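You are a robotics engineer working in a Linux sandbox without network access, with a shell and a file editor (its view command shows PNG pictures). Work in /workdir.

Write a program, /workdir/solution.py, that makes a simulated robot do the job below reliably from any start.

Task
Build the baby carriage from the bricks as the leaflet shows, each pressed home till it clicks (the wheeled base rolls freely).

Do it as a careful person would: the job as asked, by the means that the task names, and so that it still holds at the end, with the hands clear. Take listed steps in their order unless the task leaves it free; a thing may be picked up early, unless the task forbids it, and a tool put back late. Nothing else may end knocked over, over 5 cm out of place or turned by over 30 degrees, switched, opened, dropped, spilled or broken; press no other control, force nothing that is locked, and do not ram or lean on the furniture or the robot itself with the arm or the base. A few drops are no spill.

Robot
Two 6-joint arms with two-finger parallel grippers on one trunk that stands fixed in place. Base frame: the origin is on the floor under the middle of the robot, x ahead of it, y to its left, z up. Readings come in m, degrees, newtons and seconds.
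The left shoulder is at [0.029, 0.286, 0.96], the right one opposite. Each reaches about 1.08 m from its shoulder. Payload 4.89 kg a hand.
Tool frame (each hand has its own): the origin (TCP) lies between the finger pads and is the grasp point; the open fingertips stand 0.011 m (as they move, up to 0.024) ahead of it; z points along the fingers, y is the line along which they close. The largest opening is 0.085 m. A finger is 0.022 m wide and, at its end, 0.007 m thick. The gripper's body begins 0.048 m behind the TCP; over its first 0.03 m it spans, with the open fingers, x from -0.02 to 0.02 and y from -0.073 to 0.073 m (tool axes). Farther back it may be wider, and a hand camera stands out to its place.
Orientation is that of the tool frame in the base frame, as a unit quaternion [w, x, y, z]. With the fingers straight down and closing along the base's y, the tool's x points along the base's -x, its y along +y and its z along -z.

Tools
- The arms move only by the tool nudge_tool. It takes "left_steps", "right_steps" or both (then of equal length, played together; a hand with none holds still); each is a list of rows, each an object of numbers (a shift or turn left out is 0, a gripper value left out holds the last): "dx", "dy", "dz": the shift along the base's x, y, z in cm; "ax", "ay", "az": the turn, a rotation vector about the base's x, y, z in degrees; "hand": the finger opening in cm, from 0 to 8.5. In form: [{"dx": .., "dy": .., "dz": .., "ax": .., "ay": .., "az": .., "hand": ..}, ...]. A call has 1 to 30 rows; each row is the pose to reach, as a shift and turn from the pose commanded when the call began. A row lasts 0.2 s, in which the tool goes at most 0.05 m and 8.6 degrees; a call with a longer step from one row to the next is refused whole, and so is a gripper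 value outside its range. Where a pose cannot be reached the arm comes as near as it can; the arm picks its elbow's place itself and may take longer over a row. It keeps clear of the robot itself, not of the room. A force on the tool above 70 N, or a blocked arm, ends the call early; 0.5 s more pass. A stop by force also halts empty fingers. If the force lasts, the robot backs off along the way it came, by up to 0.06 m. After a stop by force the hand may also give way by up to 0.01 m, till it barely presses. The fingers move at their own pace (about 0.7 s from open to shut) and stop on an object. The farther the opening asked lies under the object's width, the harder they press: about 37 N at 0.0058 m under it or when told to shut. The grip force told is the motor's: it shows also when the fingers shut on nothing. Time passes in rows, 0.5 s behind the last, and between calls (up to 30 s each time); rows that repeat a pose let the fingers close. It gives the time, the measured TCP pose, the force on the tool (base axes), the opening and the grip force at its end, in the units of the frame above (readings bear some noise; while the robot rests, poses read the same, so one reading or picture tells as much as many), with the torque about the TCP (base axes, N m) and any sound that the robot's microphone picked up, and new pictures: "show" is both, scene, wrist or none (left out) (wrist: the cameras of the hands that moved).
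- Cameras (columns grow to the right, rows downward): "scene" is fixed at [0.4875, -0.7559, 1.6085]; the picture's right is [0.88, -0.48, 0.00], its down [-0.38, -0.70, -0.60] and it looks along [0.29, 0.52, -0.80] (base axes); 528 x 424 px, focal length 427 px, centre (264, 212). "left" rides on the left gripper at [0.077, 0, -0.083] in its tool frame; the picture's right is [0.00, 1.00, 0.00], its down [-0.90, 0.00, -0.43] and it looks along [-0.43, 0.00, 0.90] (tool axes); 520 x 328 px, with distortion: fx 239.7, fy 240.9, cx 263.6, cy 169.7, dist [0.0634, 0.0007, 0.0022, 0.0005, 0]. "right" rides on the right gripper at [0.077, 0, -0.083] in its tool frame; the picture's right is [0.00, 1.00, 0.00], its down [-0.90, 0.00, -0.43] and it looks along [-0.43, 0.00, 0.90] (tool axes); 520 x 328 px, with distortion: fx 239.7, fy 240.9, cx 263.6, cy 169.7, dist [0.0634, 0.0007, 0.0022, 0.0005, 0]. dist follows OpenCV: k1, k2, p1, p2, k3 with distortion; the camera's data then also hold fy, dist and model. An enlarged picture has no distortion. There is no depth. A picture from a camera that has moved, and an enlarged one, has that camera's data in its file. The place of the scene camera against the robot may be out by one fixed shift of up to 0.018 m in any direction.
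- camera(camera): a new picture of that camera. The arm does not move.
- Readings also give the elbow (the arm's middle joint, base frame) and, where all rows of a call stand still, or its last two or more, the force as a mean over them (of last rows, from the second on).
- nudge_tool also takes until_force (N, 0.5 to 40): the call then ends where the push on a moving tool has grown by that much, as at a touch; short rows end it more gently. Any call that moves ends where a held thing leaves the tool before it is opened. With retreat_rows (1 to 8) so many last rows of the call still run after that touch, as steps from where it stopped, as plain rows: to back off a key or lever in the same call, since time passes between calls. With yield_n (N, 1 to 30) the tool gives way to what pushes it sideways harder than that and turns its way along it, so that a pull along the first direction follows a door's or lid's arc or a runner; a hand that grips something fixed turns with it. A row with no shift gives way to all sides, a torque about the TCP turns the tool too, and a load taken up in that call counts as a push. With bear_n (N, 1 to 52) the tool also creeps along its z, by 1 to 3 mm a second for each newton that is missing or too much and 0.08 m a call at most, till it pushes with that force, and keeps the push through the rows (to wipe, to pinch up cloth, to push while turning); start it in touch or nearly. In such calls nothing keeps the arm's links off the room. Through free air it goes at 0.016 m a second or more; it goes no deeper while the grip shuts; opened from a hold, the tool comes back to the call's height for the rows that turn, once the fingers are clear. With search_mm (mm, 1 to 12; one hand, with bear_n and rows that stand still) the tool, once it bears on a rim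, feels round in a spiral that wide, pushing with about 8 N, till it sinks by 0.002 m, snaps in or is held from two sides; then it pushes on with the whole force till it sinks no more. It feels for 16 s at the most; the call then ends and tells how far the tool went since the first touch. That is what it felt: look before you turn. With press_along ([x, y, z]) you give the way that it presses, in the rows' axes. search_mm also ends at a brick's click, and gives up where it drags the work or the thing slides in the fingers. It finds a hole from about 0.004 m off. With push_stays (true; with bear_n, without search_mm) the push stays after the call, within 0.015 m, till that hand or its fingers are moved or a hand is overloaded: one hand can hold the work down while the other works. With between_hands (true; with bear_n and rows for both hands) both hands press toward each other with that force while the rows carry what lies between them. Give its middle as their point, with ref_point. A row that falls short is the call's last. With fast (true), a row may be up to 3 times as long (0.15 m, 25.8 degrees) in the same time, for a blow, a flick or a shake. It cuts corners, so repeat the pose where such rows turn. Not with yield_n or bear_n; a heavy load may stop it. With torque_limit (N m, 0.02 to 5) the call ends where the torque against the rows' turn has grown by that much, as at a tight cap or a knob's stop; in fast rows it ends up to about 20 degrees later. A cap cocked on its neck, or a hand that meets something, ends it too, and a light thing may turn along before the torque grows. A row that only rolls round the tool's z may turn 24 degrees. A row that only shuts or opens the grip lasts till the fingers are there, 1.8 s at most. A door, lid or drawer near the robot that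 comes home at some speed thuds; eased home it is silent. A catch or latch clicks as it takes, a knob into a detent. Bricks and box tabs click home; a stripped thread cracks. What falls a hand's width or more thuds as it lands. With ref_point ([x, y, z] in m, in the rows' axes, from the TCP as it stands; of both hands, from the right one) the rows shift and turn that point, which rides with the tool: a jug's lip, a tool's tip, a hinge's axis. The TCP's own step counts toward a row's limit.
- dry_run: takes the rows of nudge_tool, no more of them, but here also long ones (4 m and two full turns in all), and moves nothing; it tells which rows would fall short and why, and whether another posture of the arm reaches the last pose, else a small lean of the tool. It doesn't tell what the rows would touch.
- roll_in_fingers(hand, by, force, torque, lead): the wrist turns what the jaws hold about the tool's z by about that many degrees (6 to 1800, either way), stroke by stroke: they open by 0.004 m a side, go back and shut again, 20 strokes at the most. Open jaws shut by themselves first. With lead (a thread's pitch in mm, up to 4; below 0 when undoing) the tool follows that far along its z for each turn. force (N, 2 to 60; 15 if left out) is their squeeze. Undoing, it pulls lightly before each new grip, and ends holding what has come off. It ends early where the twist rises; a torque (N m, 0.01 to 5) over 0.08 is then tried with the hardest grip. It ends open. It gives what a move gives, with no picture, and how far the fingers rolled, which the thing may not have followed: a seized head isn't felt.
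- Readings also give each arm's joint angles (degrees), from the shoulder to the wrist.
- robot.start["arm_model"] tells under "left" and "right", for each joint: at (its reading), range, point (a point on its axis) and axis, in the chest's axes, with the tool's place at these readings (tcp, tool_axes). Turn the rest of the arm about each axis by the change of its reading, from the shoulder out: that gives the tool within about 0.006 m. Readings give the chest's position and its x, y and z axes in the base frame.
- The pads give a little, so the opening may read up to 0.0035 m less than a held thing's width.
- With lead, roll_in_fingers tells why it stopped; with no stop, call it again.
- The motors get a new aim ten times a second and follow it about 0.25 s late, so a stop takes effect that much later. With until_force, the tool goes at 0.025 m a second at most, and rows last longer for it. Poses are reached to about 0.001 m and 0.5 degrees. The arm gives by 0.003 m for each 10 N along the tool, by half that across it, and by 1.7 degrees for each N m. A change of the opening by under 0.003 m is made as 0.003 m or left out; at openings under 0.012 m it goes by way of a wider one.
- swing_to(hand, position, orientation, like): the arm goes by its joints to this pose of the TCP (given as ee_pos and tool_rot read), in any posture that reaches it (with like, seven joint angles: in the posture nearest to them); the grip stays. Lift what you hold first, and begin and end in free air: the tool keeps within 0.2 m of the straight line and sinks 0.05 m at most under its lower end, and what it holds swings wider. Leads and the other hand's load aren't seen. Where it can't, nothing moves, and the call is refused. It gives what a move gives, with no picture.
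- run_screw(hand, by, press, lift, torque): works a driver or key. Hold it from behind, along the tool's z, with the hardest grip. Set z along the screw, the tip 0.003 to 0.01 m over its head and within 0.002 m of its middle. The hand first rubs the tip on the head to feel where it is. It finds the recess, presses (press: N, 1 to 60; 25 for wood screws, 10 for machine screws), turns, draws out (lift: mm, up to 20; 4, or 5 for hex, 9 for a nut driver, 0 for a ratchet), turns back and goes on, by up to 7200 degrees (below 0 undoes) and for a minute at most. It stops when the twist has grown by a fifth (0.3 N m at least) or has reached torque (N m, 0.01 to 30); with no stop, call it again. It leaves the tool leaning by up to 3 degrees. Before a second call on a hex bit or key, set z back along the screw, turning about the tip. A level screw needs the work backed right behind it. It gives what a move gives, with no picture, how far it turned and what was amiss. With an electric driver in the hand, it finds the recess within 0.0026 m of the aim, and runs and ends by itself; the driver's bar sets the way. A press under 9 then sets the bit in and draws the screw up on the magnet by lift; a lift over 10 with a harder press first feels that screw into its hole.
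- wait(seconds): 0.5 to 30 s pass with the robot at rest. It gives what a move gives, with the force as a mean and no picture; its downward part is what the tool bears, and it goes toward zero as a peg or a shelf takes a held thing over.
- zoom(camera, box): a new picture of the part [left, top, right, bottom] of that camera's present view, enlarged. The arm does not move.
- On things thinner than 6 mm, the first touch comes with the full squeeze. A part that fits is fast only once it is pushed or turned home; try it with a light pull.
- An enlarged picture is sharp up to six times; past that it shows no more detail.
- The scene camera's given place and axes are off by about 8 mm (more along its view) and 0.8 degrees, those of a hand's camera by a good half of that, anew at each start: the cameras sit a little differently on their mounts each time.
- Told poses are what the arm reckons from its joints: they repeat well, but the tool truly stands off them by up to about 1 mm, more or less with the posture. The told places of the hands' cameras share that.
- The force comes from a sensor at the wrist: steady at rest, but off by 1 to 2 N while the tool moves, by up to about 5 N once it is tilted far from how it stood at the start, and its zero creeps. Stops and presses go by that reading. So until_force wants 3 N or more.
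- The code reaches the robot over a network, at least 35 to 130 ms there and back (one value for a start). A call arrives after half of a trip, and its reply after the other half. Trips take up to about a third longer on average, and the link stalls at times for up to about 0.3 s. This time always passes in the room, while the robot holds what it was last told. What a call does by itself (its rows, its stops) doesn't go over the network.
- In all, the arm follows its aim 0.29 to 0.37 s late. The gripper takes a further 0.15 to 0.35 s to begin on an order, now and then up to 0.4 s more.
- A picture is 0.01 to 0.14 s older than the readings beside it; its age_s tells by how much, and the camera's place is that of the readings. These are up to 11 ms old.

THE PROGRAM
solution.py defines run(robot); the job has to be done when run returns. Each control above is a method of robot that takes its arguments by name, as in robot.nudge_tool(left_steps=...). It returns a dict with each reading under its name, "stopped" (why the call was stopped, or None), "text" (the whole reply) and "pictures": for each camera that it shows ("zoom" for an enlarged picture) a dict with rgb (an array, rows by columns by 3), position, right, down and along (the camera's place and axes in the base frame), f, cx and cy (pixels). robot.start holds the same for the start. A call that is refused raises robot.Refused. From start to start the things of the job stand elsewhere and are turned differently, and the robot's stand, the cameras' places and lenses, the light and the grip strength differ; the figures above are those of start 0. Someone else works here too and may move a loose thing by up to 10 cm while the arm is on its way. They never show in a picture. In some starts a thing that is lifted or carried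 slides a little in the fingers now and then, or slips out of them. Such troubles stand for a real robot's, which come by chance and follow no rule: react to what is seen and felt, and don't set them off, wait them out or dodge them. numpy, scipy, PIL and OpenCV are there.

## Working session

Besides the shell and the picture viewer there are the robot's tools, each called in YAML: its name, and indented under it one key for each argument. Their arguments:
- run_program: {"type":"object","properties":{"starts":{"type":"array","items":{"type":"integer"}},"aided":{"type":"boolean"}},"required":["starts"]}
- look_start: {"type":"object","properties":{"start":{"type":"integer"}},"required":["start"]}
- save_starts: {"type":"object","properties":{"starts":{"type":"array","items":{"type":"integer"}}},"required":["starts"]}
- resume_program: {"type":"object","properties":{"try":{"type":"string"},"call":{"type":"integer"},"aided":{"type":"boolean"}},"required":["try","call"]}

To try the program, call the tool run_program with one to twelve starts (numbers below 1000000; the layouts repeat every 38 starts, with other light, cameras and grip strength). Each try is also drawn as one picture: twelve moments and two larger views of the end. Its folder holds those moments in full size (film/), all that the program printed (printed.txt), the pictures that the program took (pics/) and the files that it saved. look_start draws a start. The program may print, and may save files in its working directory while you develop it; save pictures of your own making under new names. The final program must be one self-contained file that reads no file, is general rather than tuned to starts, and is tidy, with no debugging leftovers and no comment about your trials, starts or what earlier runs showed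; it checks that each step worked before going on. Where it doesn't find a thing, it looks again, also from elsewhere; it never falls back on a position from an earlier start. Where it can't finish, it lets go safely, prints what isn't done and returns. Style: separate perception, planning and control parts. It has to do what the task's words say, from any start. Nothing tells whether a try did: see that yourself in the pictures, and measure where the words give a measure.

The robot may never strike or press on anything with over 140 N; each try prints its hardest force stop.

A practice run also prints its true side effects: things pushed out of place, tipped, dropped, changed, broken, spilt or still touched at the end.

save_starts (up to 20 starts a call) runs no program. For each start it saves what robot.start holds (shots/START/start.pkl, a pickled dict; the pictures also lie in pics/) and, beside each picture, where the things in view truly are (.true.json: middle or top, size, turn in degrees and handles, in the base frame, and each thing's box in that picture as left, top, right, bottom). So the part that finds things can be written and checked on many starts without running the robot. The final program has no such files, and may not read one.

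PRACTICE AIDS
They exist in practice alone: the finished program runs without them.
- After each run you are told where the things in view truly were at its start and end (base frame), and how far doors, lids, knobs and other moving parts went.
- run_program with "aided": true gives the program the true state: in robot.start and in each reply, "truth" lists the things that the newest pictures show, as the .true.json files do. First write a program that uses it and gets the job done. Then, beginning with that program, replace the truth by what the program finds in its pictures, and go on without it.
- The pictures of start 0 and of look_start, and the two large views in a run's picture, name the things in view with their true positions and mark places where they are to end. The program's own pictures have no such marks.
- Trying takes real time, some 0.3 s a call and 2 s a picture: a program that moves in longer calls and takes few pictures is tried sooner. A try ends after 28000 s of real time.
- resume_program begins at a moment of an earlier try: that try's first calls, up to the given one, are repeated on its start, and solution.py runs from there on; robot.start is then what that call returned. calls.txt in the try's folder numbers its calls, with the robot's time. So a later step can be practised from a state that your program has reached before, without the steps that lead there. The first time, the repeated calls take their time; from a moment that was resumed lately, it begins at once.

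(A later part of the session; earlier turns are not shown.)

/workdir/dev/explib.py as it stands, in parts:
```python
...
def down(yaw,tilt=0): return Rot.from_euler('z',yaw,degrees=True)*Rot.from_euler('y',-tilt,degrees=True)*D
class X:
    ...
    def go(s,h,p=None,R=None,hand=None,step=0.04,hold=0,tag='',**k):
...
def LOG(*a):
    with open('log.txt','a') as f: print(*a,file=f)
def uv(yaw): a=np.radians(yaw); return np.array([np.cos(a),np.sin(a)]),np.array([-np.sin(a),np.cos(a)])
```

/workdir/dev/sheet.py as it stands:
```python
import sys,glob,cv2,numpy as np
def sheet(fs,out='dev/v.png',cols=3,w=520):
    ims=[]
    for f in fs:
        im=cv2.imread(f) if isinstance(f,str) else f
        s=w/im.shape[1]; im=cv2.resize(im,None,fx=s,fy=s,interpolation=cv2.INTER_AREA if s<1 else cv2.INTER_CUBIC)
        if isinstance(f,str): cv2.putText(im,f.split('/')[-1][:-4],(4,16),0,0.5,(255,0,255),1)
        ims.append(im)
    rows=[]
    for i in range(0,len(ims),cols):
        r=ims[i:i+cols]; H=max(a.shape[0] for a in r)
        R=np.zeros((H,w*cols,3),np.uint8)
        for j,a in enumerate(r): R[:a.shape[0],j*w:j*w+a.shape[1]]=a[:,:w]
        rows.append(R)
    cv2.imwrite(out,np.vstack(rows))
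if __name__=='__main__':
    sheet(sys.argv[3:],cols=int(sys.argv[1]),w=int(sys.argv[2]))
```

run_program:
  starts: [19,37]
  aided: true

```text
start 19: the program ran to its end; ended at 70 s after 50 calls; force stops 0; side effects: none; picture: runs/009_start19/film.png
truly, at the start (base frame, m): grey wheeled base middle [0.706, -0.03, 0.758], turned 106.0 degrees; red two-by-two brick middle [0.945, -0.213, 0.752], turned 23.0 degrees; red two-by-two brick middle [0.638, -0.157, 0.752], turned -53.0 degrees; orange round brick middle [0.814, 0.014, 0.752], turned 75.0 degrees; white two-by-six building plate middle [0.661, -0.557, 0.745], turned 114.0 degrees; blue two-by-four brick middle [0.827, 0.134, 0.752], turned -34.0 degrees; blue two-by-four brick middle [0.714, -0.199, 0.752], turned -91.0 degrees; light blue two-by-two brick middle [0.717, 0.341, 0.752], turned -44.0 degrees; yellow two-by-four brick middle [0.9, -0.138, 0.752], turned -39.0 degrees; light blue two-by-two brick middle [0.924, -0.303, 0.752], turned 58.0 degrees; pink two-by-two building plate middle [0.655, 0.115, 0.745], turned 59.0 degrees; red two-by-two brick middle [0.683, 0.198, 0.752], turned -86.0 degrees; light green two-by-four brick middle [0.826, 0.305, 0.752], turned -13.0 degrees; red two-by-two brick middle [0.841, -0.238, 0.752], turned -41.0 degrees; light green two-by-three brick middle [0.928, 0.091, 0.752], turned -57.0 degrees; light green two-by-two sloped brick middle [0.671, -0.308, 0.752], turned -91.0 degrees
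truly, at the end (base frame, m): grey wheeled base middle [0.706, -0.03, 0.758], turned 106.0 degrees; red two-by-two brick middle [0.945, -0.213, 0.752], turned 23.0 degrees; red two-by-two brick middle [0.639, -0.156, 0.752], turned -53.0 degrees; orange round brick middle [0.814, 0.014, 0.752], turned 75.0 degrees; white two-by-six building plate middle [0.661, -0.557, 0.745], turned 114.0 degrees; blue two-by-four brick middle [0.827, 0.134, 0.752], turned -34.0 degrees; blue two-by-four brick middle [0.714, -0.199, 0.752], turned -91.0 degrees; light blue two-by-two brick middle [0.717, 0.341, 0.752], turned -44.0 degrees; yellow two-by-four brick middle [0.9, -0.138, 0.752], turned -39.0 degrees; light blue two-by-two brick middle [0.924, -0.303, 0.752], turned 58.0 degrees; pink two-by-two building plate middle [0.655, 0.115, 0.745], turned 59.0 degrees; red two-by-two brick middle [0.683, 0.198, 0.752], turned -86.0 degrees; light green two-by-four brick middle [0.826, 0.305, 0.752], turned -13.0 degrees; red two-by-two brick middle [0.841, -0.238, 0.752], turned -41.0 degrees; light green two-by-three brick middle [0.928, 0.091, 0.752], turned -57.0 degrees; light green two-by-two sloped brick middle [0.671, -0.308, 0.752], turned -91.0 degrees

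start 37: the program ran to its end; ended at 62 s after 50 calls; force stops 0; side effects: none; picture: runs/009_start37/film.png
truly, at the start (base frame, m): grey wheeled base middle [0.714, -0.092, 0.758], turned -3.0 degrees; red two-by-two brick middle [0.622, -0.368, 0.752], turned -27.0 degrees; red two-by-two brick middle [0.764, 0.12, 0.752], turned 52.0 degrees; orange round brick middle [0.748, 0.299, 0.752], turned 175.0 degrees; white two-by-six building plate middle [0.923, -0.199, 0.745], turned -115.0 degrees; blue two-by-four brick middle [0.842, 0.113, 0.752], turned -125.0 degrees; blue two-by-four brick middle [0.676, -0.197, 0.752], turned 158.0 degrees; light blue two-by-two brick middle [0.745, 0.385, 0.752], turned -2.0 degrees; yellow two-by-four brick middle [0.648, 0.273, 0.752], turned -122.0 degrees; light blue two-by-two brick middle [0.744, -0.275, 0.752], turned -104.0 degrees; pink two-by-two building plate middle [0.765, 0.189, 0.745], turned -170.0 degrees; red two-by-two brick middle [0.879, 0.235, 0.752], turned -8.0 degrees; light green two-by-four brick middle [0.932, 0.006, 0.752], turned -38.0 degrees; red two-by-two brick middle [0.856, -0.3, 0.752], turned 70.0 degrees; light green two-by-three brick middle [0.777, 0.467, 0.752], turned -143.0 degrees; light green two-by-two sloped brick middle [0.678, -0.468, 0.752], turned -155.0 degrees
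truly, at the end (base frame, m): grey wheeled base middle [0.714, -0.092, 0.758], turned -3.0 degrees; red two-by-two brick middle [0.623, -0.368, 0.752], turned -26.0 degrees; red two-by-two brick middle [0.764, 0.12, 0.752], turned 52.0 degrees; orange round brick middle [0.748, 0.299, 0.752], turned 175.0 degrees; white two-by-six building plate middle [0.923, -0.199, 0.745], turned -115.0 degrees; blue two-by-four brick middle [0.842, 0.113, 0.752], turned -125.0 degrees; blue two-by-four brick middle [0.676, -0.197, 0.752], turned 158.0 degrees; light blue two-by-two brick middle [0.745, 0.385, 0.752], turned -2.0 degrees; yellow two-by-four brick middle [0.648, 0.273, 0.752], turned -122.0 degrees; light blue two-by-two brick middle [0.744, -0.275, 0.752], turned -104.0 degrees; pink two-by-two building plate middle [0.765, 0.189, 0.745], turned -170.0 degrees; red two-by-two brick middle [0.879, 0.235, 0.752], turned -8.0 degrees; light green two-by-four brick middle [0.932, 0.006, 0.752], turned -38.0 degrees; red two-by-two brick middle [0.856, -0.3, 0.752], turned 70.0 degrees; light green two-by-three brick middle [0.777, 0.467, 0.752], turned -143.0 degrees; light green two-by-two sloped brick middle [0.678, -0.468, 0.752], turned -155.0 degrees
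```

```bash
cd /workdir; for R in $(ls -d runs/* | tail -2); do grep "^grip\|^lift" $R/log.txt | sed 's/right \[.*F \[/F [/' | cut -c1-200; echo; done
```

```text
grip 0.006 0.04 0 7.9 F [0.2, 0.3, -0.2] T [-0.05, 0.06, 0.0] w 0.0316 38.0 []
lift 9.1 F [-0.3, 0.5, -1.2] T [-0.07, -0.02, -0.01] w 0.0316 38.6 []
grip 0.006 0.04 0 16.2 F [0.0, 0.6, 0.2] T [-0.07, 0.05, 0.01] w 0.0316 39.0 []
lift 17.4 F [0.4, 0.3, -1.0] T [-0.05, 0.08, -0.01] w 0.0316 39.1 []
grip 0.002 0.04 0 24.1 F [0.3, 0.3, -0.3] T [-0.04, 0.08, 0.0] w 0.0316 39.5 []
lift 25.3 F [0.3, 0.8, -0.6] T [-0.11, 0.07, 0.01] w 0.0316 38.4 []
grip 0.01 0.04 0 32.0 F [-0.1, 0.0, -0.3] T [-0.02, 0.01, 0.0] w 0.0316 38.4 []
lift 33.2 F [-0.1, 0.5, -0.3] T [-0.1, 0.03, -0.01] w 0.0316 38.7 []
grip 0.006 0.01 0 40.1 F [0.0, 0.6, 0.1] T [-0.08, 0.03, -0.02] w 0.0316 38.4 []
lift 42.3 F [0.1, 0.4, -0.6] T [-0.05, 0.04, -0.02] w 0.0316 38.6 []
grip 0.006 0.04 2.6 49.0 F [-0.3, 0.0, 0.4] T [0.01, -0.03, -0.02] w 0.0316 22.6 []
lift 50.1 F [0.3, 0.6, -0.5] T [-0.07, 0.07, -0.03] w 0.0316 22.3 []
grip 0.013 0.04 0 57.1 F [0.1, 0.2, 0.3] T [-0.02, 0.03, 0.0] w 0.0316 39.0 []
lift 58.2 F [0.1, 0.5, -1.1] T [-0.08, 0.03, -0.04] w 0.0316 39.3 []
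grip 0.015 0.04 0 65.2 F [-0.1, 0.5, 0.1] T [-0.06, 0.03, -0.01] w 0.0316 38.3 []
lift 66.3 F [0.4, 0.8, -0.6] T [-0.11, 0.09, -0.02] w 0.0316 38.8 []

grip 0.006 0.04 0 7.2 F [-0.1, 0.1, 0.8] T [-0.03, 0.02, -0.02] w 0.0316 28.4 []
lift 8.3 F [0.3, -0.2, -0.1] T [0.02, 0.04, -0.01] w 0.0316 28.3 []
grip 0.006 0.04 0 14.5 F [-0.2, 0.0, 0.6] T [-0.02, -0.03, 0.02] w 0.0316 28.7 []
lift 15.6 F [0.5, -0.2, -0.3] T [0.02, 0.09, -0.01] w 0.0316 29.0 []
grip 0.002 0.04 0 21.6 F [-0.6, -0.3, 0.2] T [0.02, -0.06, -0.04] w 0.0316 28.9 []
lift 22.7 F [0.4, -0.5, 0.1] T [0.04, 0.09, -0.03] w 0.0316 29.0 []
grip 0.01 0.04 0 28.1 F [-0.5, 0.2, 0.9] T [-0.05, -0.06, 0.0] w 0.0316 28.7 []
lift 29.2 F [-0.2, -0.6, -0.6] T [0.07, -0.01, -0.02] w 0.0316 28.8 []
grip 0.006 0.01 0 35.3 F [-0.2, 0.3, 0.5] T [-0.05, -0.02, 0.01] w 0.0316 29.2 []
lift 37.3 F [0.0, -0.4, -0.6] T [0.05, 0.01, -0.01] w 0.0316 29.0 []
grip 0.006 0.04 2.6 43.9 F [-0.4, -0.3, -0.1] T [0.06, -0.03, -0.01] w 0.0316 16.9 []
lift 44.9 F [0.0, 0.1, -0.4] T [-0.01, 0.02, -0.01] w 0.0316 16.9 []
grip 0.013 0.04 0 51.3 F [-0.4, -0.3, 0.5] T [0.03, -0.05, 0.0] w 0.0316 28.7 []
lift 52.4 F [-0.6, 0.0, -0.6] T [-0.02, -0.05, -0.01] w 0.0316 28.5 []
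grip 0.015 0.04 0 57.9 F [-0.7, -0.1, 0.4] T [0.0, -0.08, 0.01] w 0.0316 28.9 []
lift 58.9 F [-0.1, -0.3, -0.1] T [0.03, 0.0, -0.05] w 0.0316 28.8 []
```

```bash
cd /workdir; cat > dev/e4.py <<'E'
def run(robot):
    x=X(robot)
    x.go('left',[0.55,0.45,1.05])
    B=np.array([0.714,-0.092]); yb=-3
    u,v=uv(yb)
    def pick(h,P,yaw,dz=0.007):
        x.go(h,[*x.cur[h][0][:2],0.90])
        x.go(h,[*P,0.90],down(yaw),hand=4.5,hold=2)
        for i in range(3):
            x.go(h,[*P,0.7638+dz],hand=4.5,hold=1)
            x.go(h,hand=0,tag='grip')
            r=x.go(h,[*P,0.90],tag='lift')
            if r[h+'_gripper_width']>0.03: break
            x.go(h,hand=4.5)
    def place(h,col,z,off,dz=0.007,mode='plain'):
        T=B+u*(0.016*(col-5)+off[0])+v*off[1]
        z0=z+0.0238+dz
        x.go(h,[*T,0.90],down(yb))
        x.go(h,[*T,z0+0.008],hold=1,show='wrist')
        robot.zoom(camera=h,box=[130,90,390,254])
        x.go(h,[*T,z0-0.006],until_force=4,step=0.002,tag=f'touch {off} seat {z0:.4f}')
        if mode=='plain':
            for f in (8,15,25,35):
                r=x.go(h,bear_n=f,hold=4,tag=f'bear {f}')
                if 'click' in r['text']: break
        if 'plain'!=mode or 'click' not in r['text']:
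            r=x.go(h,bear_n=30,search_mm=4,hold=3,tag='search')
        LOG([k for k in r if not k.startswith(('left_','right_'))])
        robot.zoom(camera=h,box=[130,90,390,254])
        r=x.go(h,hand=4.5,tag='open')
        r=x.go(h,[*T,0.90],show='wrist')
        LOG([(t['centre'],t['yaw']) for t in r['truth'] if 'base' in t['name'] or t['centre'][2]>0.76])
    pick('right',[0.622,-0.368],-27)
    place('right',4,0.772,(0,0))
    pick('right',[0.856,-0.3],-20)
    place('right',8,0.772,(0.002,0))
    pick('right',[0.744,-0.275],-14)
    place('right',1,0.772,(0,0.002))
    pick('right',[0.676,-0.197],-22)
    place('right',4,0.7912,(0.002,-0.002),mode='search')
E
cat dev/explib.py dev/e4.py > solution.py
```

```text
(no output)
```

run_program:
  starts: [37]
  aided: true

```text
start 37: the program ran to its end; ended at 146 s after 67 calls; force stops 0; side effects: none; picture: runs/010_start37/film.png
truly, at the start (base frame, m): grey wheeled base middle [0.714, -0.092, 0.758], turned -3.0 degrees; red two-by-two brick middle [0.622, -0.368, 0.752], turned -27.0 degrees; red two-by-two brick middle [0.764, 0.12, 0.752], turned 52.0 degrees; orange round brick middle [0.748, 0.299, 0.752], turned 175.0 degrees; white two-by-six building plate middle [0.923, -0.199, 0.745], turned -115.0 degrees; blue two-by-four brick middle [0.842, 0.113, 0.752], turned -125.0 degrees; blue two-by-four brick middle [0.676, -0.197, 0.752], turned 158.0 degrees; light blue two-by-two brick middle [0.745, 0.385, 0.752], turned -2.0 degrees; yellow two-by-four brick middle [0.648, 0.273, 0.752], turned -122.0 degrees; light blue two-by-two brick middle [0.744, -0.275, 0.752], turned -104.0 degrees; pink two-by-two building plate middle [0.765, 0.189, 0.745], turned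 -170.0 degrees; red two-by-two brick middle [0.879, 0.235, 0.752], turned -8.0 degrees; light green two-by-four brick middle [0.932, 0.006, 0.752], turned -38.0 degrees; red two-by-two brick middle [0.856, -0.3, 0.752], turned 70.0 degrees; light green two-by-three brick middle [0.777, 0.467, 0.752], turned -143.0 degrees; light green two-by-two sloped brick middle [0.678, -0.468, 0.752], turned -155.0 degrees
truly, at the end (base frame, m): grey wheeled base middle [0.72, -0.09, 0.758], turned -4.0 degrees; red two-by-two brick middle [0.704, -0.089, 0.784], turned -4.0 degrees; red two-by-two brick middle [0.764, 0.12, 0.752], turned 52.0 degrees; orange round brick middle [0.748, 0.299, 0.752], turned 175.0 degrees; white two-by-six building plate middle [0.923, -0.199, 0.745], turned -115.0 degrees; blue two-by-four brick middle [0.842, 0.113, 0.752], turned -125.0 degrees; blue two-by-four brick middle [0.699, -0.094, 0.807], turned 176.0 degrees; light blue two-by-two brick middle [0.745, 0.385, 0.752], turned -2.0 degrees; yellow two-by-four brick middle [0.648, 0.273, 0.752], turned -122.0 degrees; light blue two-by-two brick middle [0.651, -0.092, 0.788], turned -90.0 degrees; pink two-by-two building plate middle [0.765, 0.189, 0.745], turned -170.0 degrees; red two-by-two brick middle [0.879, 0.235, 0.752], turned -8.0 degrees; light green two-by-four brick middle [0.932, 0.006, 0.752], turned -38.0 degrees; red two-by-two brick middle [0.749, -0.099, 0.788], turned 84.0 degrees; light green two-by-three brick middle [0.777, 0.467, 0.752], turned -143.0 degrees; light green two-by-two sloped brick middle [0.678, -0.468, 0.752], turned -155.0 degrees
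```

```bash
cd /workdir; R=$(ls -d runs/* | tail -1); grep -v "^ \|^grip" $R/log.txt | sed "s/the force on the tool changed.*//" | cut -c1-330; python3 dev/sheet.py 4 480 $(ls $R/pics/*zoom.png)
```

```text
lift 10.1 right [ 0.6214 -0.368   0.9003] err [-0.6  0.   0.3] [-0.11  0.03 -0.18] F [-0.2, -0.3, -0.2] T [0.05, -0.02, -0.03] w 0.0316 29.1 []
touch (0, 0) seat 0.8028 15.6 right [ 0.6984 -0.091   0.8073] err [ 0.4  0.2 10.5] [ 0.    0.11 -0.21] F [0.5, 0.5, 0.5] T [-0.08, 0.06, -0.01] w 0.0316 29.3 ["stopped in row 5 (right hand): 
bear 8 17.2 right [ 0.6989 -0.091   0.8072] err [ 0.5  0.  -0.1] [-0.23 -0.11  0.  ] F [0.3, -0.3, 8.5] T [-0.09, 0.14, 0.0] w 0.0316 28.5 []
bear 15 18.9 right [ 0.6996 -0.0909  0.8069] err [ 0.7  0.1 -0.3] [-0.12 -0.11  0.  ] F [0.2, 0.2, 16.3] T [-0.18, 0.18, -0.01] w 0.0316 28.6 []
bear 25 20.5 right [ 0.6998 -0.0911  0.8023] err [ 0.2 -0.2 -4.6] [ 0.34 -0.24  0.  ] F [-1.0, -2.5, 24.3] T [-0.12, -0.01, 0.01] w 0.0316 29.1 ['heard: click']
['stopped', 'text', 't', "right joints allow a turn about the tool's z of", 'chest position', 'chest axes', 'heard', 'truth', 'pictures']
open 22.3 right [ 0.7005 -0.0912  0.8023] err [ 0.7 -0.1  0. ] [0. 0. 0.] F [-0.5, 0.5, -0.1] T [-0.09, -0.05, -0.02] w 0.0456 0.0 []
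[([0.717, -0.092, 0.758], -3.0), ([0.701, -0.091, 0.784], -3.0)]
lift 35.4 right [ 0.8541 -0.2999  0.8476] err [ -1.9   0.1 -52.4] [0.06 0.34 0.42] F [-0.2, 0.2, 0.0] T [-0.03, -0.02, -0.01] w 0.0 22.7 ['stopped in row 3 (right hand): the held thing left the tool; the commanded pose is now the measured one']
lift 41.4 right [ 0.8553 -0.2999  0.8998] err [-0.7  0.1 -0.2] [ 0.15  0.21 -0.  ] F [-0.4, 0.3, -0.5] T [-0.07, -0.05, -0.02] w 0.034 28.8 []
touch (0.002, 0) seat 0.8028 46.5 right [ 0.7643 -0.0945  0.8068] err [ 0.4  0.1 10. ] [ 0.01  0.23 -0.09] F [-0.4, 0.1, 0.3] T [-0.03, -0.06, 0.01] w 0.034 28.8 ["stopped in row 6 (right hand): 
bear 8 48.2 right [ 0.7648 -0.0944  0.807 ] err [0.5 0.1 0.2] [-0.   -0.11  0.  ] F [-0.5, 0.2, 8.0] T [-0.05, 0.02, 0.0] w 0.034 28.4 []
bear 15 49.8 right [ 0.7652 -0.0945  0.807 ] err [ 0.4 -0.1  0. ] [-0.   -0.11  0.  ] F [-0.1, -0.3, 15.0] T [-0.08, 0.13, -0.01] w 0.034 28.1 []
bear 25 51.5 right [ 0.766  -0.095   0.8038] err [ 0.8 -0.5 -3.2] [-0.   -0.11 -0.11] F [-0.1, -2.9, 24.3] T [-0.09, 0.21, -0.02] w 0.0328 25.7 []
bear 35 53.1 right [ 0.7671 -0.0952  0.8023] err [ 1.1 -0.2 -1.5] [ 0.11 -0.12  0.  ] F [-0.9, -3.3, 36.0] T [0.05, 0.26, -0.04] w 0.0328 25.4 []
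search 70.1 right [ 0.7667 -0.0953  0.8023] err [-0.4 -0.1  0. ] [0.12 0.23 0.46] F [0.1, 2.5, 7.2] T [-0.05, 0.05, 0.0] w 0.0324 24.4 ['the right tool went since the first touch: [-0.0003, 0.0, 0.0]']
['stopped', 'text', 't', "right joints allow a turn about the tool's z of", 'the right tool went since the first touch', 'chest position', 'chest axes', 'truth', 'pictures']
open 71.8 right [ 0.7667 -0.0953  0.8022] err [ 0.   0.  -0.1] [-0.11  0.12  0.11] F [0.2, 0.6, 0.4] T [-0.1, 0.05, -0.01] w 0.0452 0.0 []
[([0.717, -0.091, 0.758], -4.0), ([0.701, -0.09, 0.784], -4.0), ([0.746, -0.099, 0.788], 84.0)]
lift 81.0 right [ 0.743  -0.2762  0.8967] err [-1.  -1.2 -3.3] [-0.11  0.01 -0.25] F [-0.1, -0.2, 0.1] T [0.01, -0.03, -0.01] w 0.0316 28.5 []
touch (0, 0.002) seat 0.8028 85.8 right [ 0.6496 -0.0878  0.8027] err [-0.6 -1.1  5.9] [-0.23 -0.11 -0.21] F [-0.1, -0.6, 0.9] T [0.06, 0.03, 0.01] w 0.0316 29.1 ["stopped in row 4 (right hand): 
bear 8 87.5 right [ 0.65   -0.0879  0.8026] err [ 0.4 -0.1 -0.1] [ 0.34 -0.12  0.  ] F [0.2, -0.3, 6.3] T [0.07, 0.05, -0.02] w 0.0316 29.3 []
bear 15 89.2 right [ 0.6516 -0.0878  0.8026] err [1.6 0.1 0. ] [-0.01 -0.23 -0.11] F [0.3, -1.5, 15.8] T [0.07, 0.09, -0.02] w 0.0316 28.8 []
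bear 25 90.8 right [ 0.6518 -0.0877  0.8026] err [0.2 0.1 0. ] [-0.01 -0.34 -0.  ] F [-0.4, -3.2, 24.1] T [0.06, -0.02, 0.0] w 0.0316 28.8 []
bear 35 92.5 right [ 0.6531 -0.0877  0.8021] err [ 1.3  0.  -0.5] [-0.13 -0.45 -0.  ] F [-0.2, -3.6, 36.4] T [0.02, -0.04, -0.01] w 0.0316 29.0 []
search 109.3 right [ 0.6528 -0.089   0.8023] err [-0.3 -1.3  0.2] [0.04 1.26 0.11] F [-0.4, 1.8, 9.5] T [0.03, -0.1, 0.0] w 0.0316 29.0 ['the right tool went since the first touch: [-0.0002, -0.001, 0.0001]']
['stopped', 'text', 't', "right joints allow a turn about the tool's z of", 'the right tool went since the first touch', 'chest position', 'chest axes', 'truth', 'pictures']
open 111.1 right [ 0.6526 -0.0892  0.8023] err [-0.2 -0.2  0. ] [0.   0.11 0.  ] F [-0.2, 0.1, 0.2] T [-0.03, -0.04, 0.01] w 0.0456 0.1 []
[([0.722, -0.09, 0.758], -4.0), ([0.706, -0.089, 0.784], -4.0), ([0.652, -0.091, 0.788], -93.0), ([0.751, -0.099, 0.788], 84.0)]
lift 119.4 right [ 0.6748 -0.1981  0.8968] err [-1.2 -1.1 -3.2] [-0.09  0.13 -0.15] F [-0.2, 0.3, -0.2] T [-0.07, -0.03, -0.01] w 0.0316 28.7 []
touch (0.002, -0.002) seat 0.8220 125.2 right [ 0.6989 -0.094   0.8228] err [-1.  -0.7  6.8] [-0.11  0.    0.02] F [0.0, -0.4, 1.3] T [0.01, 0.04, 0.0] w 0.0316 28.8 ["stopped in row 5 (right hand): 
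search 142.5 right [ 0.6985 -0.0947  0.8225] err [-0.4 -0.7 -0.3] [ 0.23 -0.12 -0.57] F [0.0, 1.9, 7.4] T [0.18, 0.0, 0.0] w 0.0316 29.0 ['the right tool went since the first touch: [-0.0008, -0.0008, -0.0001]']
['stopped', 'text', 't', "right joints allow a turn about the tool's z of", 'the right tool went since the first touch', 'chest position', 'chest axes', 'truth', 'pictures']
open 144.4 right [ 0.6986 -0.0948  0.8225] err [ 0.1 -0.1  0. ] [-0.11  0.   -0.  ] F [-0.1, -0.3, 0.1] T [0.04, -0.01, 0.0] w 0.0456 0.0 []
[([0.72, -0.09, 0.758], -4.0), ([0.704, -0.089, 0.784], -4.0), ([0.699, -0.094, 0.807], 176.0), ([0.651, -0.092, 0.788], -90.0), ([0.749, -0.099, 0.788], 84.0)]
```

View /workdir/dev/v.png

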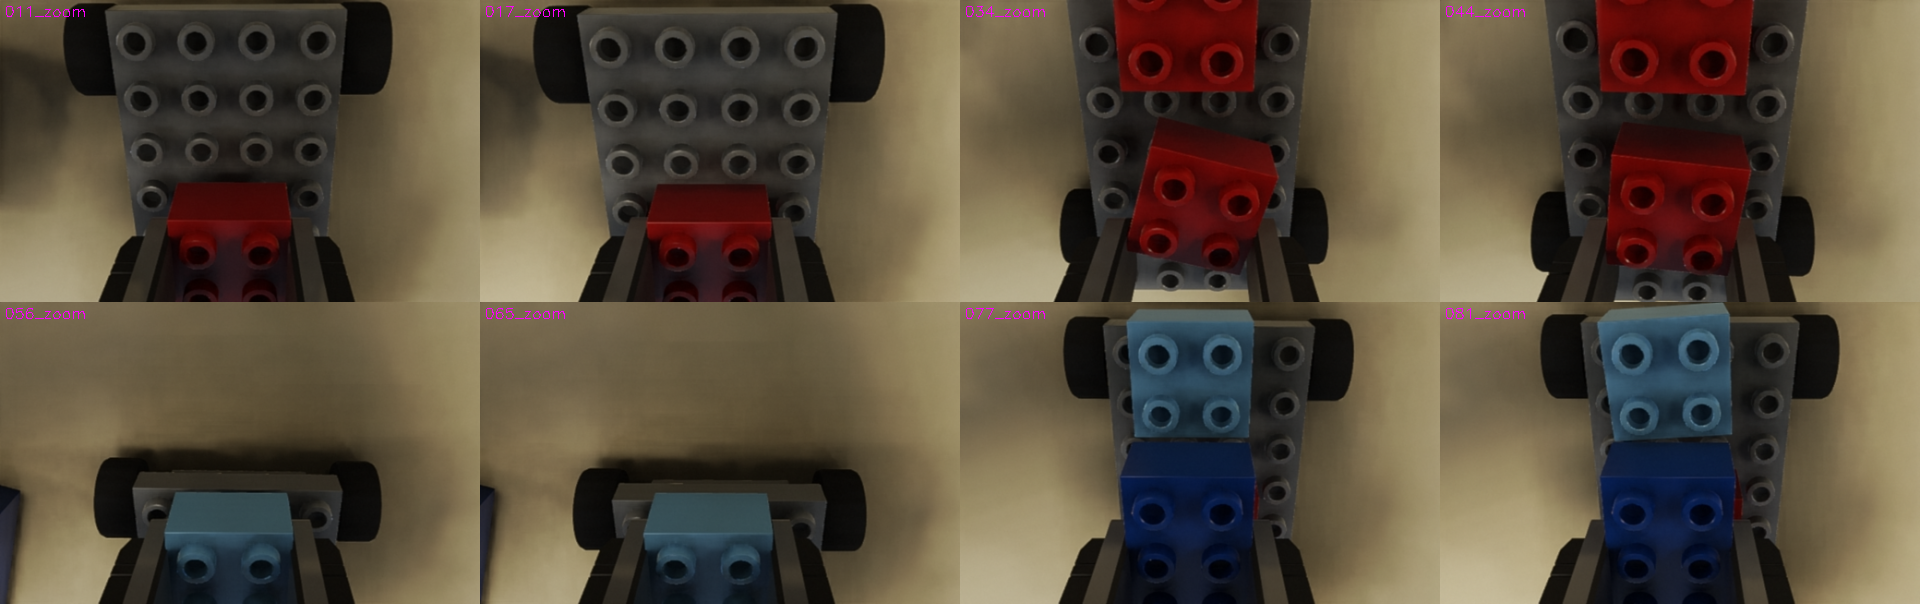

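```bash
cd /workdir; cat > dev/e5.py <<'E'
def run(robot):
    x=X(robot); data=[]; truth={}
    def note(r):
        for t in r['truth']: truth[(t['name'],tuple(t['centre']))]=t
    def zoom(h,box,tag):
        r=robot.zoom(camera=h,box=[int(b) for b in box]); note(r)
        data.append(dict(tag=tag,hand=h,pic=r['pictures']['zoom'],pos=x.last[h+'_ee_pos'],rot=x.last[h+'_tool_rot'],width=x.last[h+'_gripper_width'],joints=x.last[h+'_joint angles']))
    note(robot.start)
    for X0,tilt in ((0.66,0),(0.88,15)):
        for h,s in (('left',1),('right',-1)):
            x.go(h,[X0,0.33*s,1.05],down(0,tilt))
        for h in ('left','right'):
            zoom(h,[0,0,325,205],'survey'); zoom(h,[195,0,520,205],'survey')
    x.go('left',[0.84,0.10,1.08],down(0,40))
    zoom('left',[60,0,400,214],'leaflet')
    x.go('left',[0.6,0.45,1.05],down(0)); x.go('right',[0.6,-0.45,1.05],down(0))
    T=list(truth.values())
    base=[t for t in T if 'base' in t['name']][0]
    for h,s in (('left',1),('right',-1)):
        B=np.array(base['centre'])
        az=np.degrees(np.arctan2(B[1]-0.42*s,B[0]-0.06))
        for yaw,tilt,dist in ((0,0,0.24),(60,0,0.22),(-60,0,0.22),(0,25,0.18),(0,-10,0.3)):
            R=down(az+yaw,tilt)
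            ray=R.apply([-0.25,0,0.968]); p=B-ray*dist-R.apply([0.077,0,-0.083])
            r=np.hypot(p[0]-0.06,p[1]-0.42*s)
            if r>0.88+0.24*np.sin(np.radians(tilt)): p[:2]-=uv(az)[0]*(r-0.88-0.24*np.sin(np.radians(tilt)))
            x.go(h,p,R,hand=8.5,hold=1); zoom(h,[90,10,430,225],'calib')
        for t in sorted(T,key=lambda t:abs(t['centre'][1])):
            C=np.array(t['centre'])
            if C[1]*s<=0 or t is base: continue
            az=np.degrees(np.arctan2(C[1]-0.42*s,C[0]-0.06)); r=np.hypot(C[0]-0.06,C[1]-0.42*s)
            yaw=az+(t['yaw']-az+90)%180-90; tilt=0
            if r>0.87: yaw=az; tilt=30
            R=down(yaw,tilt)
            p=C-R.apply([-0.33,0,0.944])*0.18-R.apply([0.077,0,-0.083])
            x.go(h,p,R,hand=5.0,hold=1); zoom(h,[160,80,368,211],t['name'])
        x.go(h,[0.6,0.45*s,1.05],down(0))
    pickle.dump(dict(data=data,truth=list(truth.values())),open('data.pkl','wb'))
E
cat dev/explib.py dev/e5.py > solution.py
```

```text
(no output)
```

run_program:
  starts: [2,8,10,13,14,35]
  aided: true

```text
start 2: the program ran to its end; ended at 87 s after 68 calls; force stops 0; side effects: none; picture: runs/011_start2/film.png
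truly, at the start (base frame, m): grey wheeled base middle [0.815, -0.092, 0.758], turned 77.0 degrees; red two-by-two brick middle [0.653, -0.062, 0.752], turned -115.0 degrees; red two-by-two brick middle [0.936, -0.158, 0.752], turned 78.0 degrees; orange round brick middle [0.694, 0.053, 0.752], turned -144.0 degrees; white two-by-six building plate middle [0.934, -0.287, 0.745], turned 102.0 degrees; blue two-by-four brick middle [0.783, 0.285, 0.752], turned 57.0 degrees; blue two-by-four brick middle [0.72, -0.279, 0.752], turned 0.0 degrees; light blue two-by-two brick middle [0.79, 0.366, 0.752], turned -102.0 degrees; yellow two-by-four brick middle [0.956, -0.061, 0.752], turned -88.0 degrees; light blue two-by-two brick middle [0.707, -0.378, 0.752], turned -107.0 degrees; pink two-by-two building plate middle [0.709, 0.223, 0.745], turned -18.0 degrees; red two-by-two brick middle [0.782, 0.076, 0.752], turned -123.0 degrees; light green two-by-four brick middle [0.822, 0.433, 0.752], turned -43.0 degrees; red two-by-two brick middle [0.711, -0.21, 0.752], turned -176.0 degrees; light green two-by-three brick middle [0.844, 0.1, 0.752], turned -92.0 degrees; light green two-by-two sloped brick middle [0.646, -0.224, 0.752], turned -48.0 degrees
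truly, at the end (base frame, m): grey wheeled base middle [0.815, -0.092, 0.758], turned 77.0 degrees; red two-by-two brick middle [0.653, -0.062, 0.752], turned -115.0 degrees; red two-by-two brick middle [0.936, -0.158, 0.752], turned 78.0 degrees; orange round brick middle [0.694, 0.053, 0.752], turned -144.0 degrees; white two-by-six building plate middle [0.934, -0.287, 0.745], turned 102.0 degrees; blue two-by-four brick middle [0.783, 0.285, 0.752], turned 57.0 degrees; blue two-by-four brick middle [0.72, -0.279, 0.752], turned 0.0 degrees; light blue two-by-two brick middle [0.79, 0.366, 0.752], turned -102.0 degrees; yellow two-by-four brick middle [0.956, -0.061, 0.752], turned -88.0 degrees; light blue two-by-two brick middle [0.707, -0.378, 0.752], turned -107.0 degrees; pink two-by-two building plate middle [0.709, 0.223, 0.745], turned -18.0 degrees; red two-by-two brick middle [0.782, 0.076, 0.752], turned -123.0 degrees; light green two-by-four brick middle [0.822, 0.433, 0.752], turned -43.0 degrees; red two-by-two brick middle [0.711, -0.21, 0.752], turned -176.0 degrees; light green two-by-three brick middle [0.844, 0.1, 0.752], turned -92.0 degrees; light green two-by-two sloped brick middle [0.646, -0.224, 0.752], turned -48.0 degrees

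start 8: the program ran to its end; ended at 90 s after 68 calls; force stops 0; side effects: none; picture: runs/011_start8/film.png
truly, at the start (base frame, m): grey wheeled base middle [0.865, -0.086, 0.758], turned -162.0 degrees; red two-by-two brick middle [0.703, -0.229, 0.752], turned 29.0 degrees; red two-by-two brick middle [0.912, -0.303, 0.752], turned 156.0 degrees; orange round brick middle [0.834, 0.3, 0.752], turned 56.0 degrees; white two-by-six building plate middle [0.781, -0.458, 0.745], turned 10.0 degrees; blue two-by-four brick middle [0.938, 0.276, 0.752], turned 53.0 degrees; blue two-by-four brick middle [0.775, -0.26, 0.752], turned 139.0 degrees; light blue two-by-two brick middle [0.736, 0.323, 0.752], turned -119.0 degrees; yellow two-by-four brick middle [0.917, 0.117, 0.752], turned -23.0 degrees; light blue two-by-two brick middle [0.854, -0.281, 0.752], turned -148.0 degrees; pink two-by-two building plate middle [0.718, 0.003, 0.745], turned 110.0 degrees; red two-by-two brick middle [0.884, 0.033, 0.752], turned 23.0 degrees; light green two-by-four brick middle [0.714, 0.468, 0.752], turned 51.0 degrees; red two-by-two brick middle [0.736, -0.112, 0.752], turned 72.0 degrees; light green two-by-three brick middle [0.79, 0.025, 0.752], turned -14.0 degrees; light green two-by-two sloped brick middle [0.672, -0.123, 0.752], turned -74.0 degrees
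truly, at the end (base frame, m): grey wheeled base middle [0.865, -0.086, 0.758], turned -162.0 degrees; red two-by-two brick middle [0.703, -0.229, 0.752], turned 29.0 degrees; red two-by-two brick middle [0.912, -0.303, 0.752], turned 156.0 degrees; orange round brick middle [0.834, 0.3, 0.752], turned 56.0 degrees; white two-by-six building plate middle [0.781, -0.458, 0.745], turned 10.0 degrees; blue two-by-four brick middle [0.938, 0.276, 0.752], turned 53.0 degrees; blue two-by-four brick middle [0.775, -0.26, 0.752], turned 139.0 degrees; light blue two-by-two brick middle [0.736, 0.323, 0.752], turned -119.0 degrees; yellow two-by-four brick middle [0.917, 0.117, 0.752], turned -23.0 degrees; light blue two-by-two brick middle [0.854, -0.281, 0.752], turned -148.0 degrees; pink two-by-two building plate middle [0.718, 0.003, 0.745], turned 110.0 degrees; red two-by-two brick middle [0.884, 0.033, 0.752], turned 23.0 degrees; light green two-by-four brick middle [0.714, 0.468, 0.752], turned 51.0 degrees; red two-by-two brick middle [0.736, -0.112, 0.752], turned 72.0 degrees; light green two-by-three brick middle [0.79, 0.025, 0.752], turned -14.0 degrees; light green two-by-two sloped brick middle [0.672, -0.123, 0.752], turned -74.0 degrees

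start 10: the program ran to its end; ended at 94 s after 68 calls; force stops 0; side effects: none; picture: runs/011_start10/film.png
truly, at the start (base frame, m): grey wheeled base middle [0.936, 0.0, 0.758], turned 78.0 degrees; red two-by-two brick middle [0.873, -0.452, 0.752], turned 91.0 degrees; red two-by-two brick middle [0.757, 0.002, 0.752], turned 16.0 degrees; orange round brick middle [0.802, 0.31, 0.752], turned 109.0 degrees; white two-by-six building plate middle [0.794, -0.079, 0.745], turned -136.0 degrees; blue two-by-four brick middle [0.682, 0.138, 0.752], turned 17.0 degrees; blue two-by-four brick middle [0.732, -0.382, 0.752], turned -125.0 degrees; light blue two-by-two brick middle [0.823, 0.064, 0.752], turned 85.0 degrees; yellow two-by-four brick middle [0.879, 0.132, 0.752], turned 169.0 degrees; light blue two-by-two brick middle [0.847, -0.365, 0.752], turned 123.0 degrees; pink two-by-two building plate middle [0.692, 0.337, 0.745], turned 37.0 degrees; red two-by-two brick middle [0.82, 0.209, 0.752], turned 36.0 degrees; light green two-by-four brick middle [0.7, 0.254, 0.752], turned 139.0 degrees; red two-by-two brick middle [0.677, -0.103, 0.752], turned -20.0 degrees; light green two-by-three brick middle [0.979, 0.33, 0.752], turned -171.0 degrees; light green two-by-two sloped brick middle [0.943, -0.196, 0.752], turned 12.0 degrees
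truly, at the end (base frame, m): grey wheeled base middle [0.936, 0.0, 0.758], turned 78.0 degrees; red two-by-two brick middle [0.873, -0.452, 0.752], turned 91.0 degrees; red two-by-two brick middle [0.757, 0.002, 0.752], turned 16.0 degrees; orange round brick middle [0.802, 0.31, 0.752], turned 109.0 degrees; white two-by-six building plate middle [0.794, -0.079, 0.745], turned -136.0 degrees; blue two-by-four brick middle [0.682, 0.138, 0.752], turned 17.0 degrees; blue two-by-four brick middle [0.732, -0.382, 0.752], turned -125.0 degrees; light blue two-by-two brick middle [0.823, 0.064, 0.752], turned 85.0 degrees; yellow two-by-four brick middle [0.879, 0.132, 0.752], turned 169.0 degrees; light blue two-by-two brick middle [0.847, -0.365, 0.752], turned 123.0 degrees; pink two-by-two building plate middle [0.692, 0.337, 0.745], turned 37.0 degrees; red two-by-two brick middle [0.82, 0.209, 0.752], turned 36.0 degrees; light green two-by-four brick middle [0.7, 0.254, 0.752], turned 139.0 degrees; red two-by-two brick middle [0.677, -0.103, 0.752], turned -20.0 degrees; light green two-by-three brick middle [0.979, 0.33, 0.752], turned -171.0 degrees; light green two-by-two sloped brick middle [0.943, -0.196, 0.752], turned 12.0 degrees

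start 13: the program ran to its end; ended at 94 s after 68 calls; force stops 0; side effects: none; picture: runs/011_start13/film.png
truly, at the start (base frame, m): grey wheeled base middle [0.873, 0.053, 0.758], turned 76.0 degrees; red two-by-two brick middle [0.865, -0.13, 0.752], turned 121.0 degrees; red two-by-two brick middle [0.694, -0.391, 0.752], turned -164.0 degrees; orange round brick middle [0.683, 0.474, 0.752], turned -85.0 degrees; white two-by-six building plate middle [0.708, -0.134, 0.745], turned -11.0 degrees; blue two-by-four brick middle [0.615, 0.424, 0.752], turned -43.0 degrees; blue two-by-four brick middle [0.741, -0.248, 0.752], turned -42.0 degrees; light blue two-by-two brick middle [0.845, 0.509, 0.752], turned 101.0 degrees; yellow two-by-four brick middle [0.744, 0.19, 0.752], turned -34.0 degrees; light blue two-by-two brick middle [0.622, -0.242, 0.752], turned 72.0 degrees; pink two-by-two building plate middle [0.866, 0.265, 0.745], turned -151.0 degrees; red two-by-two brick middle [0.747, 0.264, 0.752], turned 84.0 degrees; light green two-by-four brick middle [0.704, 0.353, 0.752], turned 179.0 degrees; red two-by-two brick middle [0.842, -0.225, 0.752], turned 148.0 degrees; light green two-by-three brick middle [0.885, 0.344, 0.752], turned -45.0 degrees; light green two-by-two sloped brick middle [0.633, -0.411, 0.752], turned -98.0 degrees
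truly, at the end (base frame, m): grey wheeled base middle [0.873, 0.053, 0.758], turned 76.0 degrees; red two-by-two brick middle [0.865, -0.13, 0.752], turned 121.0 degrees; red two-by-two brick middle [0.694, -0.391, 0.752], turned -164.0 degrees; orange round brick middle [0.683, 0.474, 0.752], turned -85.0 degrees; white two-by-six building plate middle [0.708, -0.134, 0.745], turned -11.0 degrees; blue two-by-four brick middle [0.615, 0.424, 0.752], turned -43.0 degrees; blue two-by-four brick middle [0.741, -0.248, 0.752], turned -42.0 degrees; light blue two-by-two brick middle [0.845, 0.509, 0.752], turned 101.0 degrees; yellow two-by-four brick middle [0.744, 0.19, 0.752], turned -34.0 degrees; light blue two-by-two brick middle [0.622, -0.242, 0.752], turned 72.0 degrees; pink two-by-two building plate middle [0.866, 0.265, 0.745], turned -151.0 degrees; red two-by-two brick middle [0.747, 0.264, 0.752], turned 84.0 degrees; light green two-by-four brick middle [0.704, 0.353, 0.752], turned 179.0 degrees; red two-by-two brick middle [0.842, -0.225, 0.752], turned 148.0 degrees; light green two-by-three brick middle [0.885, 0.344, 0.752], turned -45.0 degrees; light green two-by-two sloped brick middle [0.633, -0.411, 0.752], turned -98.0 degrees

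start 14: the program ran to its end; ended at 91 s after 68 calls; force stops 0; side effects: none; picture: runs/011_start14/film.png
truly, at the start (base frame, m): grey wheeled base middle [0.871, 0.049, 0.758], turned -94.0 degrees; red two-by-two brick middle [0.744, -0.42, 0.752], turned 160.0 degrees; red two-by-two brick middle [0.772, 0.141, 0.752], turned -17.0 degrees; orange round brick middle [0.77, 0.217, 0.752], turned 137.0 degrees; white two-by-six building plate middle [0.679, -0.337, 0.745], turned -86.0 degrees; blue two-by-four brick middle [0.733, 0.348, 0.752], turned -44.0 degrees; blue two-by-four brick middle [0.761, -0.118, 0.752], turned -9.0 degrees; light blue two-by-two brick middle [0.708, 0.185, 0.752], turned -58.0 degrees; yellow two-by-four brick middle [0.932, 0.433, 0.752], turned 147.0 degrees; light blue two-by-two brick middle [0.807, -0.172, 0.752], turned 179.0 degrees; pink two-by-two building plate middle [0.69, 0.044, 0.745], turned -59.0 degrees; red two-by-two brick middle [0.769, 0.456, 0.752], turned -41.0 degrees; light green two-by-four brick middle [0.634, 0.227, 0.752], turned -114.0 degrees; red two-by-two brick middle [0.934, -0.102, 0.752], turned -56.0 degrees; light green two-by-three brick middle [0.815, 0.294, 0.752], turned 75.0 degrees; light green two-by-two sloped brick middle [0.708, -0.251, 0.752], turned -125.0 degrees
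truly, at the end (base frame, m): grey wheeled base middle [0.871, 0.049, 0.758], turned -94.0 degrees; red two-by-two brick middle [0.744, -0.42, 0.752], turned 160.0 degrees; red two-by-two brick middle [0.772, 0.141, 0.752], turned -17.0 degrees; orange round brick middle [0.77, 0.217, 0.752], turned 137.0 degrees; white two-by-six building plate middle [0.679, -0.337, 0.745], turned -86.0 degrees; blue two-by-four brick middle [0.733, 0.348, 0.752], turned -44.0 degrees; blue two-by-four brick middle [0.761, -0.118, 0.752], turned -9.0 degrees; light blue two-by-two brick middle [0.708, 0.185, 0.752], turned -58.0 degrees; yellow two-by-four brick middle [0.932, 0.433, 0.752], turned 147.0 degrees; light blue two-by-two brick middle [0.807, -0.172, 0.752], turned 179.0 degrees; pink two-by-two building plate middle [0.69, 0.044, 0.745], turned -59.0 degrees; red two-by-two brick middle [0.769, 0.456, 0.752], turned -41.0 degrees; light green two-by-four brick middle [0.634, 0.227, 0.752], turned -114.0 degrees; red two-by-two brick middle [0.934, -0.102, 0.752], turned -56.0 degrees; light green two-by-three brick middle [0.815, 0.294, 0.752], turned 75.0 degrees; light green two-by-two sloped brick middle [0.708, -0.251, 0.752], turned -125.0 degrees

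start 35: the program ran to its end; ended at 88 s after 68 calls; force stops 0; side effects: none; picture: runs/011_start35/film.png
truly, at the start (base frame, m): grey wheeled base middle [0.85, 0.053, 0.758], turned 146.0 degrees; red two-by-two brick middle [0.635, -0.326, 0.752], turned 113.0 degrees; red two-by-two brick middle [0.704, 0.069, 0.752], turned -83.0 degrees; orange round brick middle [0.706, 0.142, 0.752], turned -68.0 degrees; white two-by-six building plate middle [0.788, -0.189, 0.745], turned -83.0 degrees; blue two-by-four brick middle [0.986, 0.21, 0.752], turned -118.0 degrees; blue two-by-four brick middle [0.912, -0.316, 0.752], turned -126.0 degrees; light blue two-by-two brick middle [0.854, 0.195, 0.752], turned -46.0 degrees; yellow two-by-four brick middle [1.06, 0.225, 0.752], turned -122.0 degrees; light blue two-by-two brick middle [0.671, -0.102, 0.752], turned -7.0 degrees; pink two-by-two building plate middle [0.769, 0.519, 0.745], turned -121.0 degrees; red two-by-two brick middle [0.857, 0.392, 0.752], turned -167.0 degrees; light green two-by-four brick middle [0.709, 0.303, 0.752], turned -140.0 degrees; red two-by-two brick middle [0.814, -0.324, 0.752], turned -135.0 degrees; light green two-by-three brick middle [0.631, 0.039, 0.752], turned 0.0 degrees; light green two-by-two sloped brick middle [0.823, -0.075, 0.752], turned -172.0 degrees
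truly, at the end (base frame, m): grey wheeled base middle [0.85, 0.053, 0.758], turned 146.0 degrees; red two-by-two brick middle [0.635, -0.326, 0.752], turned 113.0 degrees; red two-by-two brick middle [0.704, 0.069, 0.752], turned -83.0 degrees; orange round brick middle [0.706, 0.142, 0.752], turned -68.0 degrees; white two-by-six building plate middle [0.788, -0.189, 0.745], turned -83.0 degrees; blue two-by-four brick middle [0.986, 0.21, 0.752], turned -118.0 degrees; blue two-by-four brick middle [0.912, -0.316, 0.752], turned -126.0 degrees; light blue two-by-two brick middle [0.854, 0.195, 0.752], turned -46.0 degrees; yellow two-by-four brick middle [1.06, 0.225, 0.752], turned -122.0 degrees; light blue two-by-two brick middle [0.671, -0.102, 0.752], turned -7.0 degrees; pink two-by-two building plate middle [0.769, 0.519, 0.745], turned -121.0 degrees; red two-by-two brick middle [0.857, 0.392, 0.752], turned -167.0 degrees; light green two-by-four brick middle [0.709, 0.303, 0.752], turned -140.0 degrees; red two-by-two brick middle [0.814, -0.324, 0.752], turned -135.0 degrees; light green two-by-three brick middle [0.631, 0.039, 0.752], turned 0.0 degrees; light green two-by-two sloped brick middle [0.823, -0.075, 0.752], turned -172.0 degrees
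```

```bash
cd /workdir; ls runs/; python3 dev/sheet.py 4 500 $(ls runs/011_start2/pics/*zoom.png | head -8) $(ls runs/011_start35/pics/*zoom.png | head -8)  $(ls runs/011_start8/pics/*zoom.png | head -8)
```

```text
002_start1
004_start1
005_start1
006_start1
007_start19
008_start19
009_start19
009_start37
010_start37
011_start10
011_start13
011_start14
011_start2
011_start35
011_start8
```

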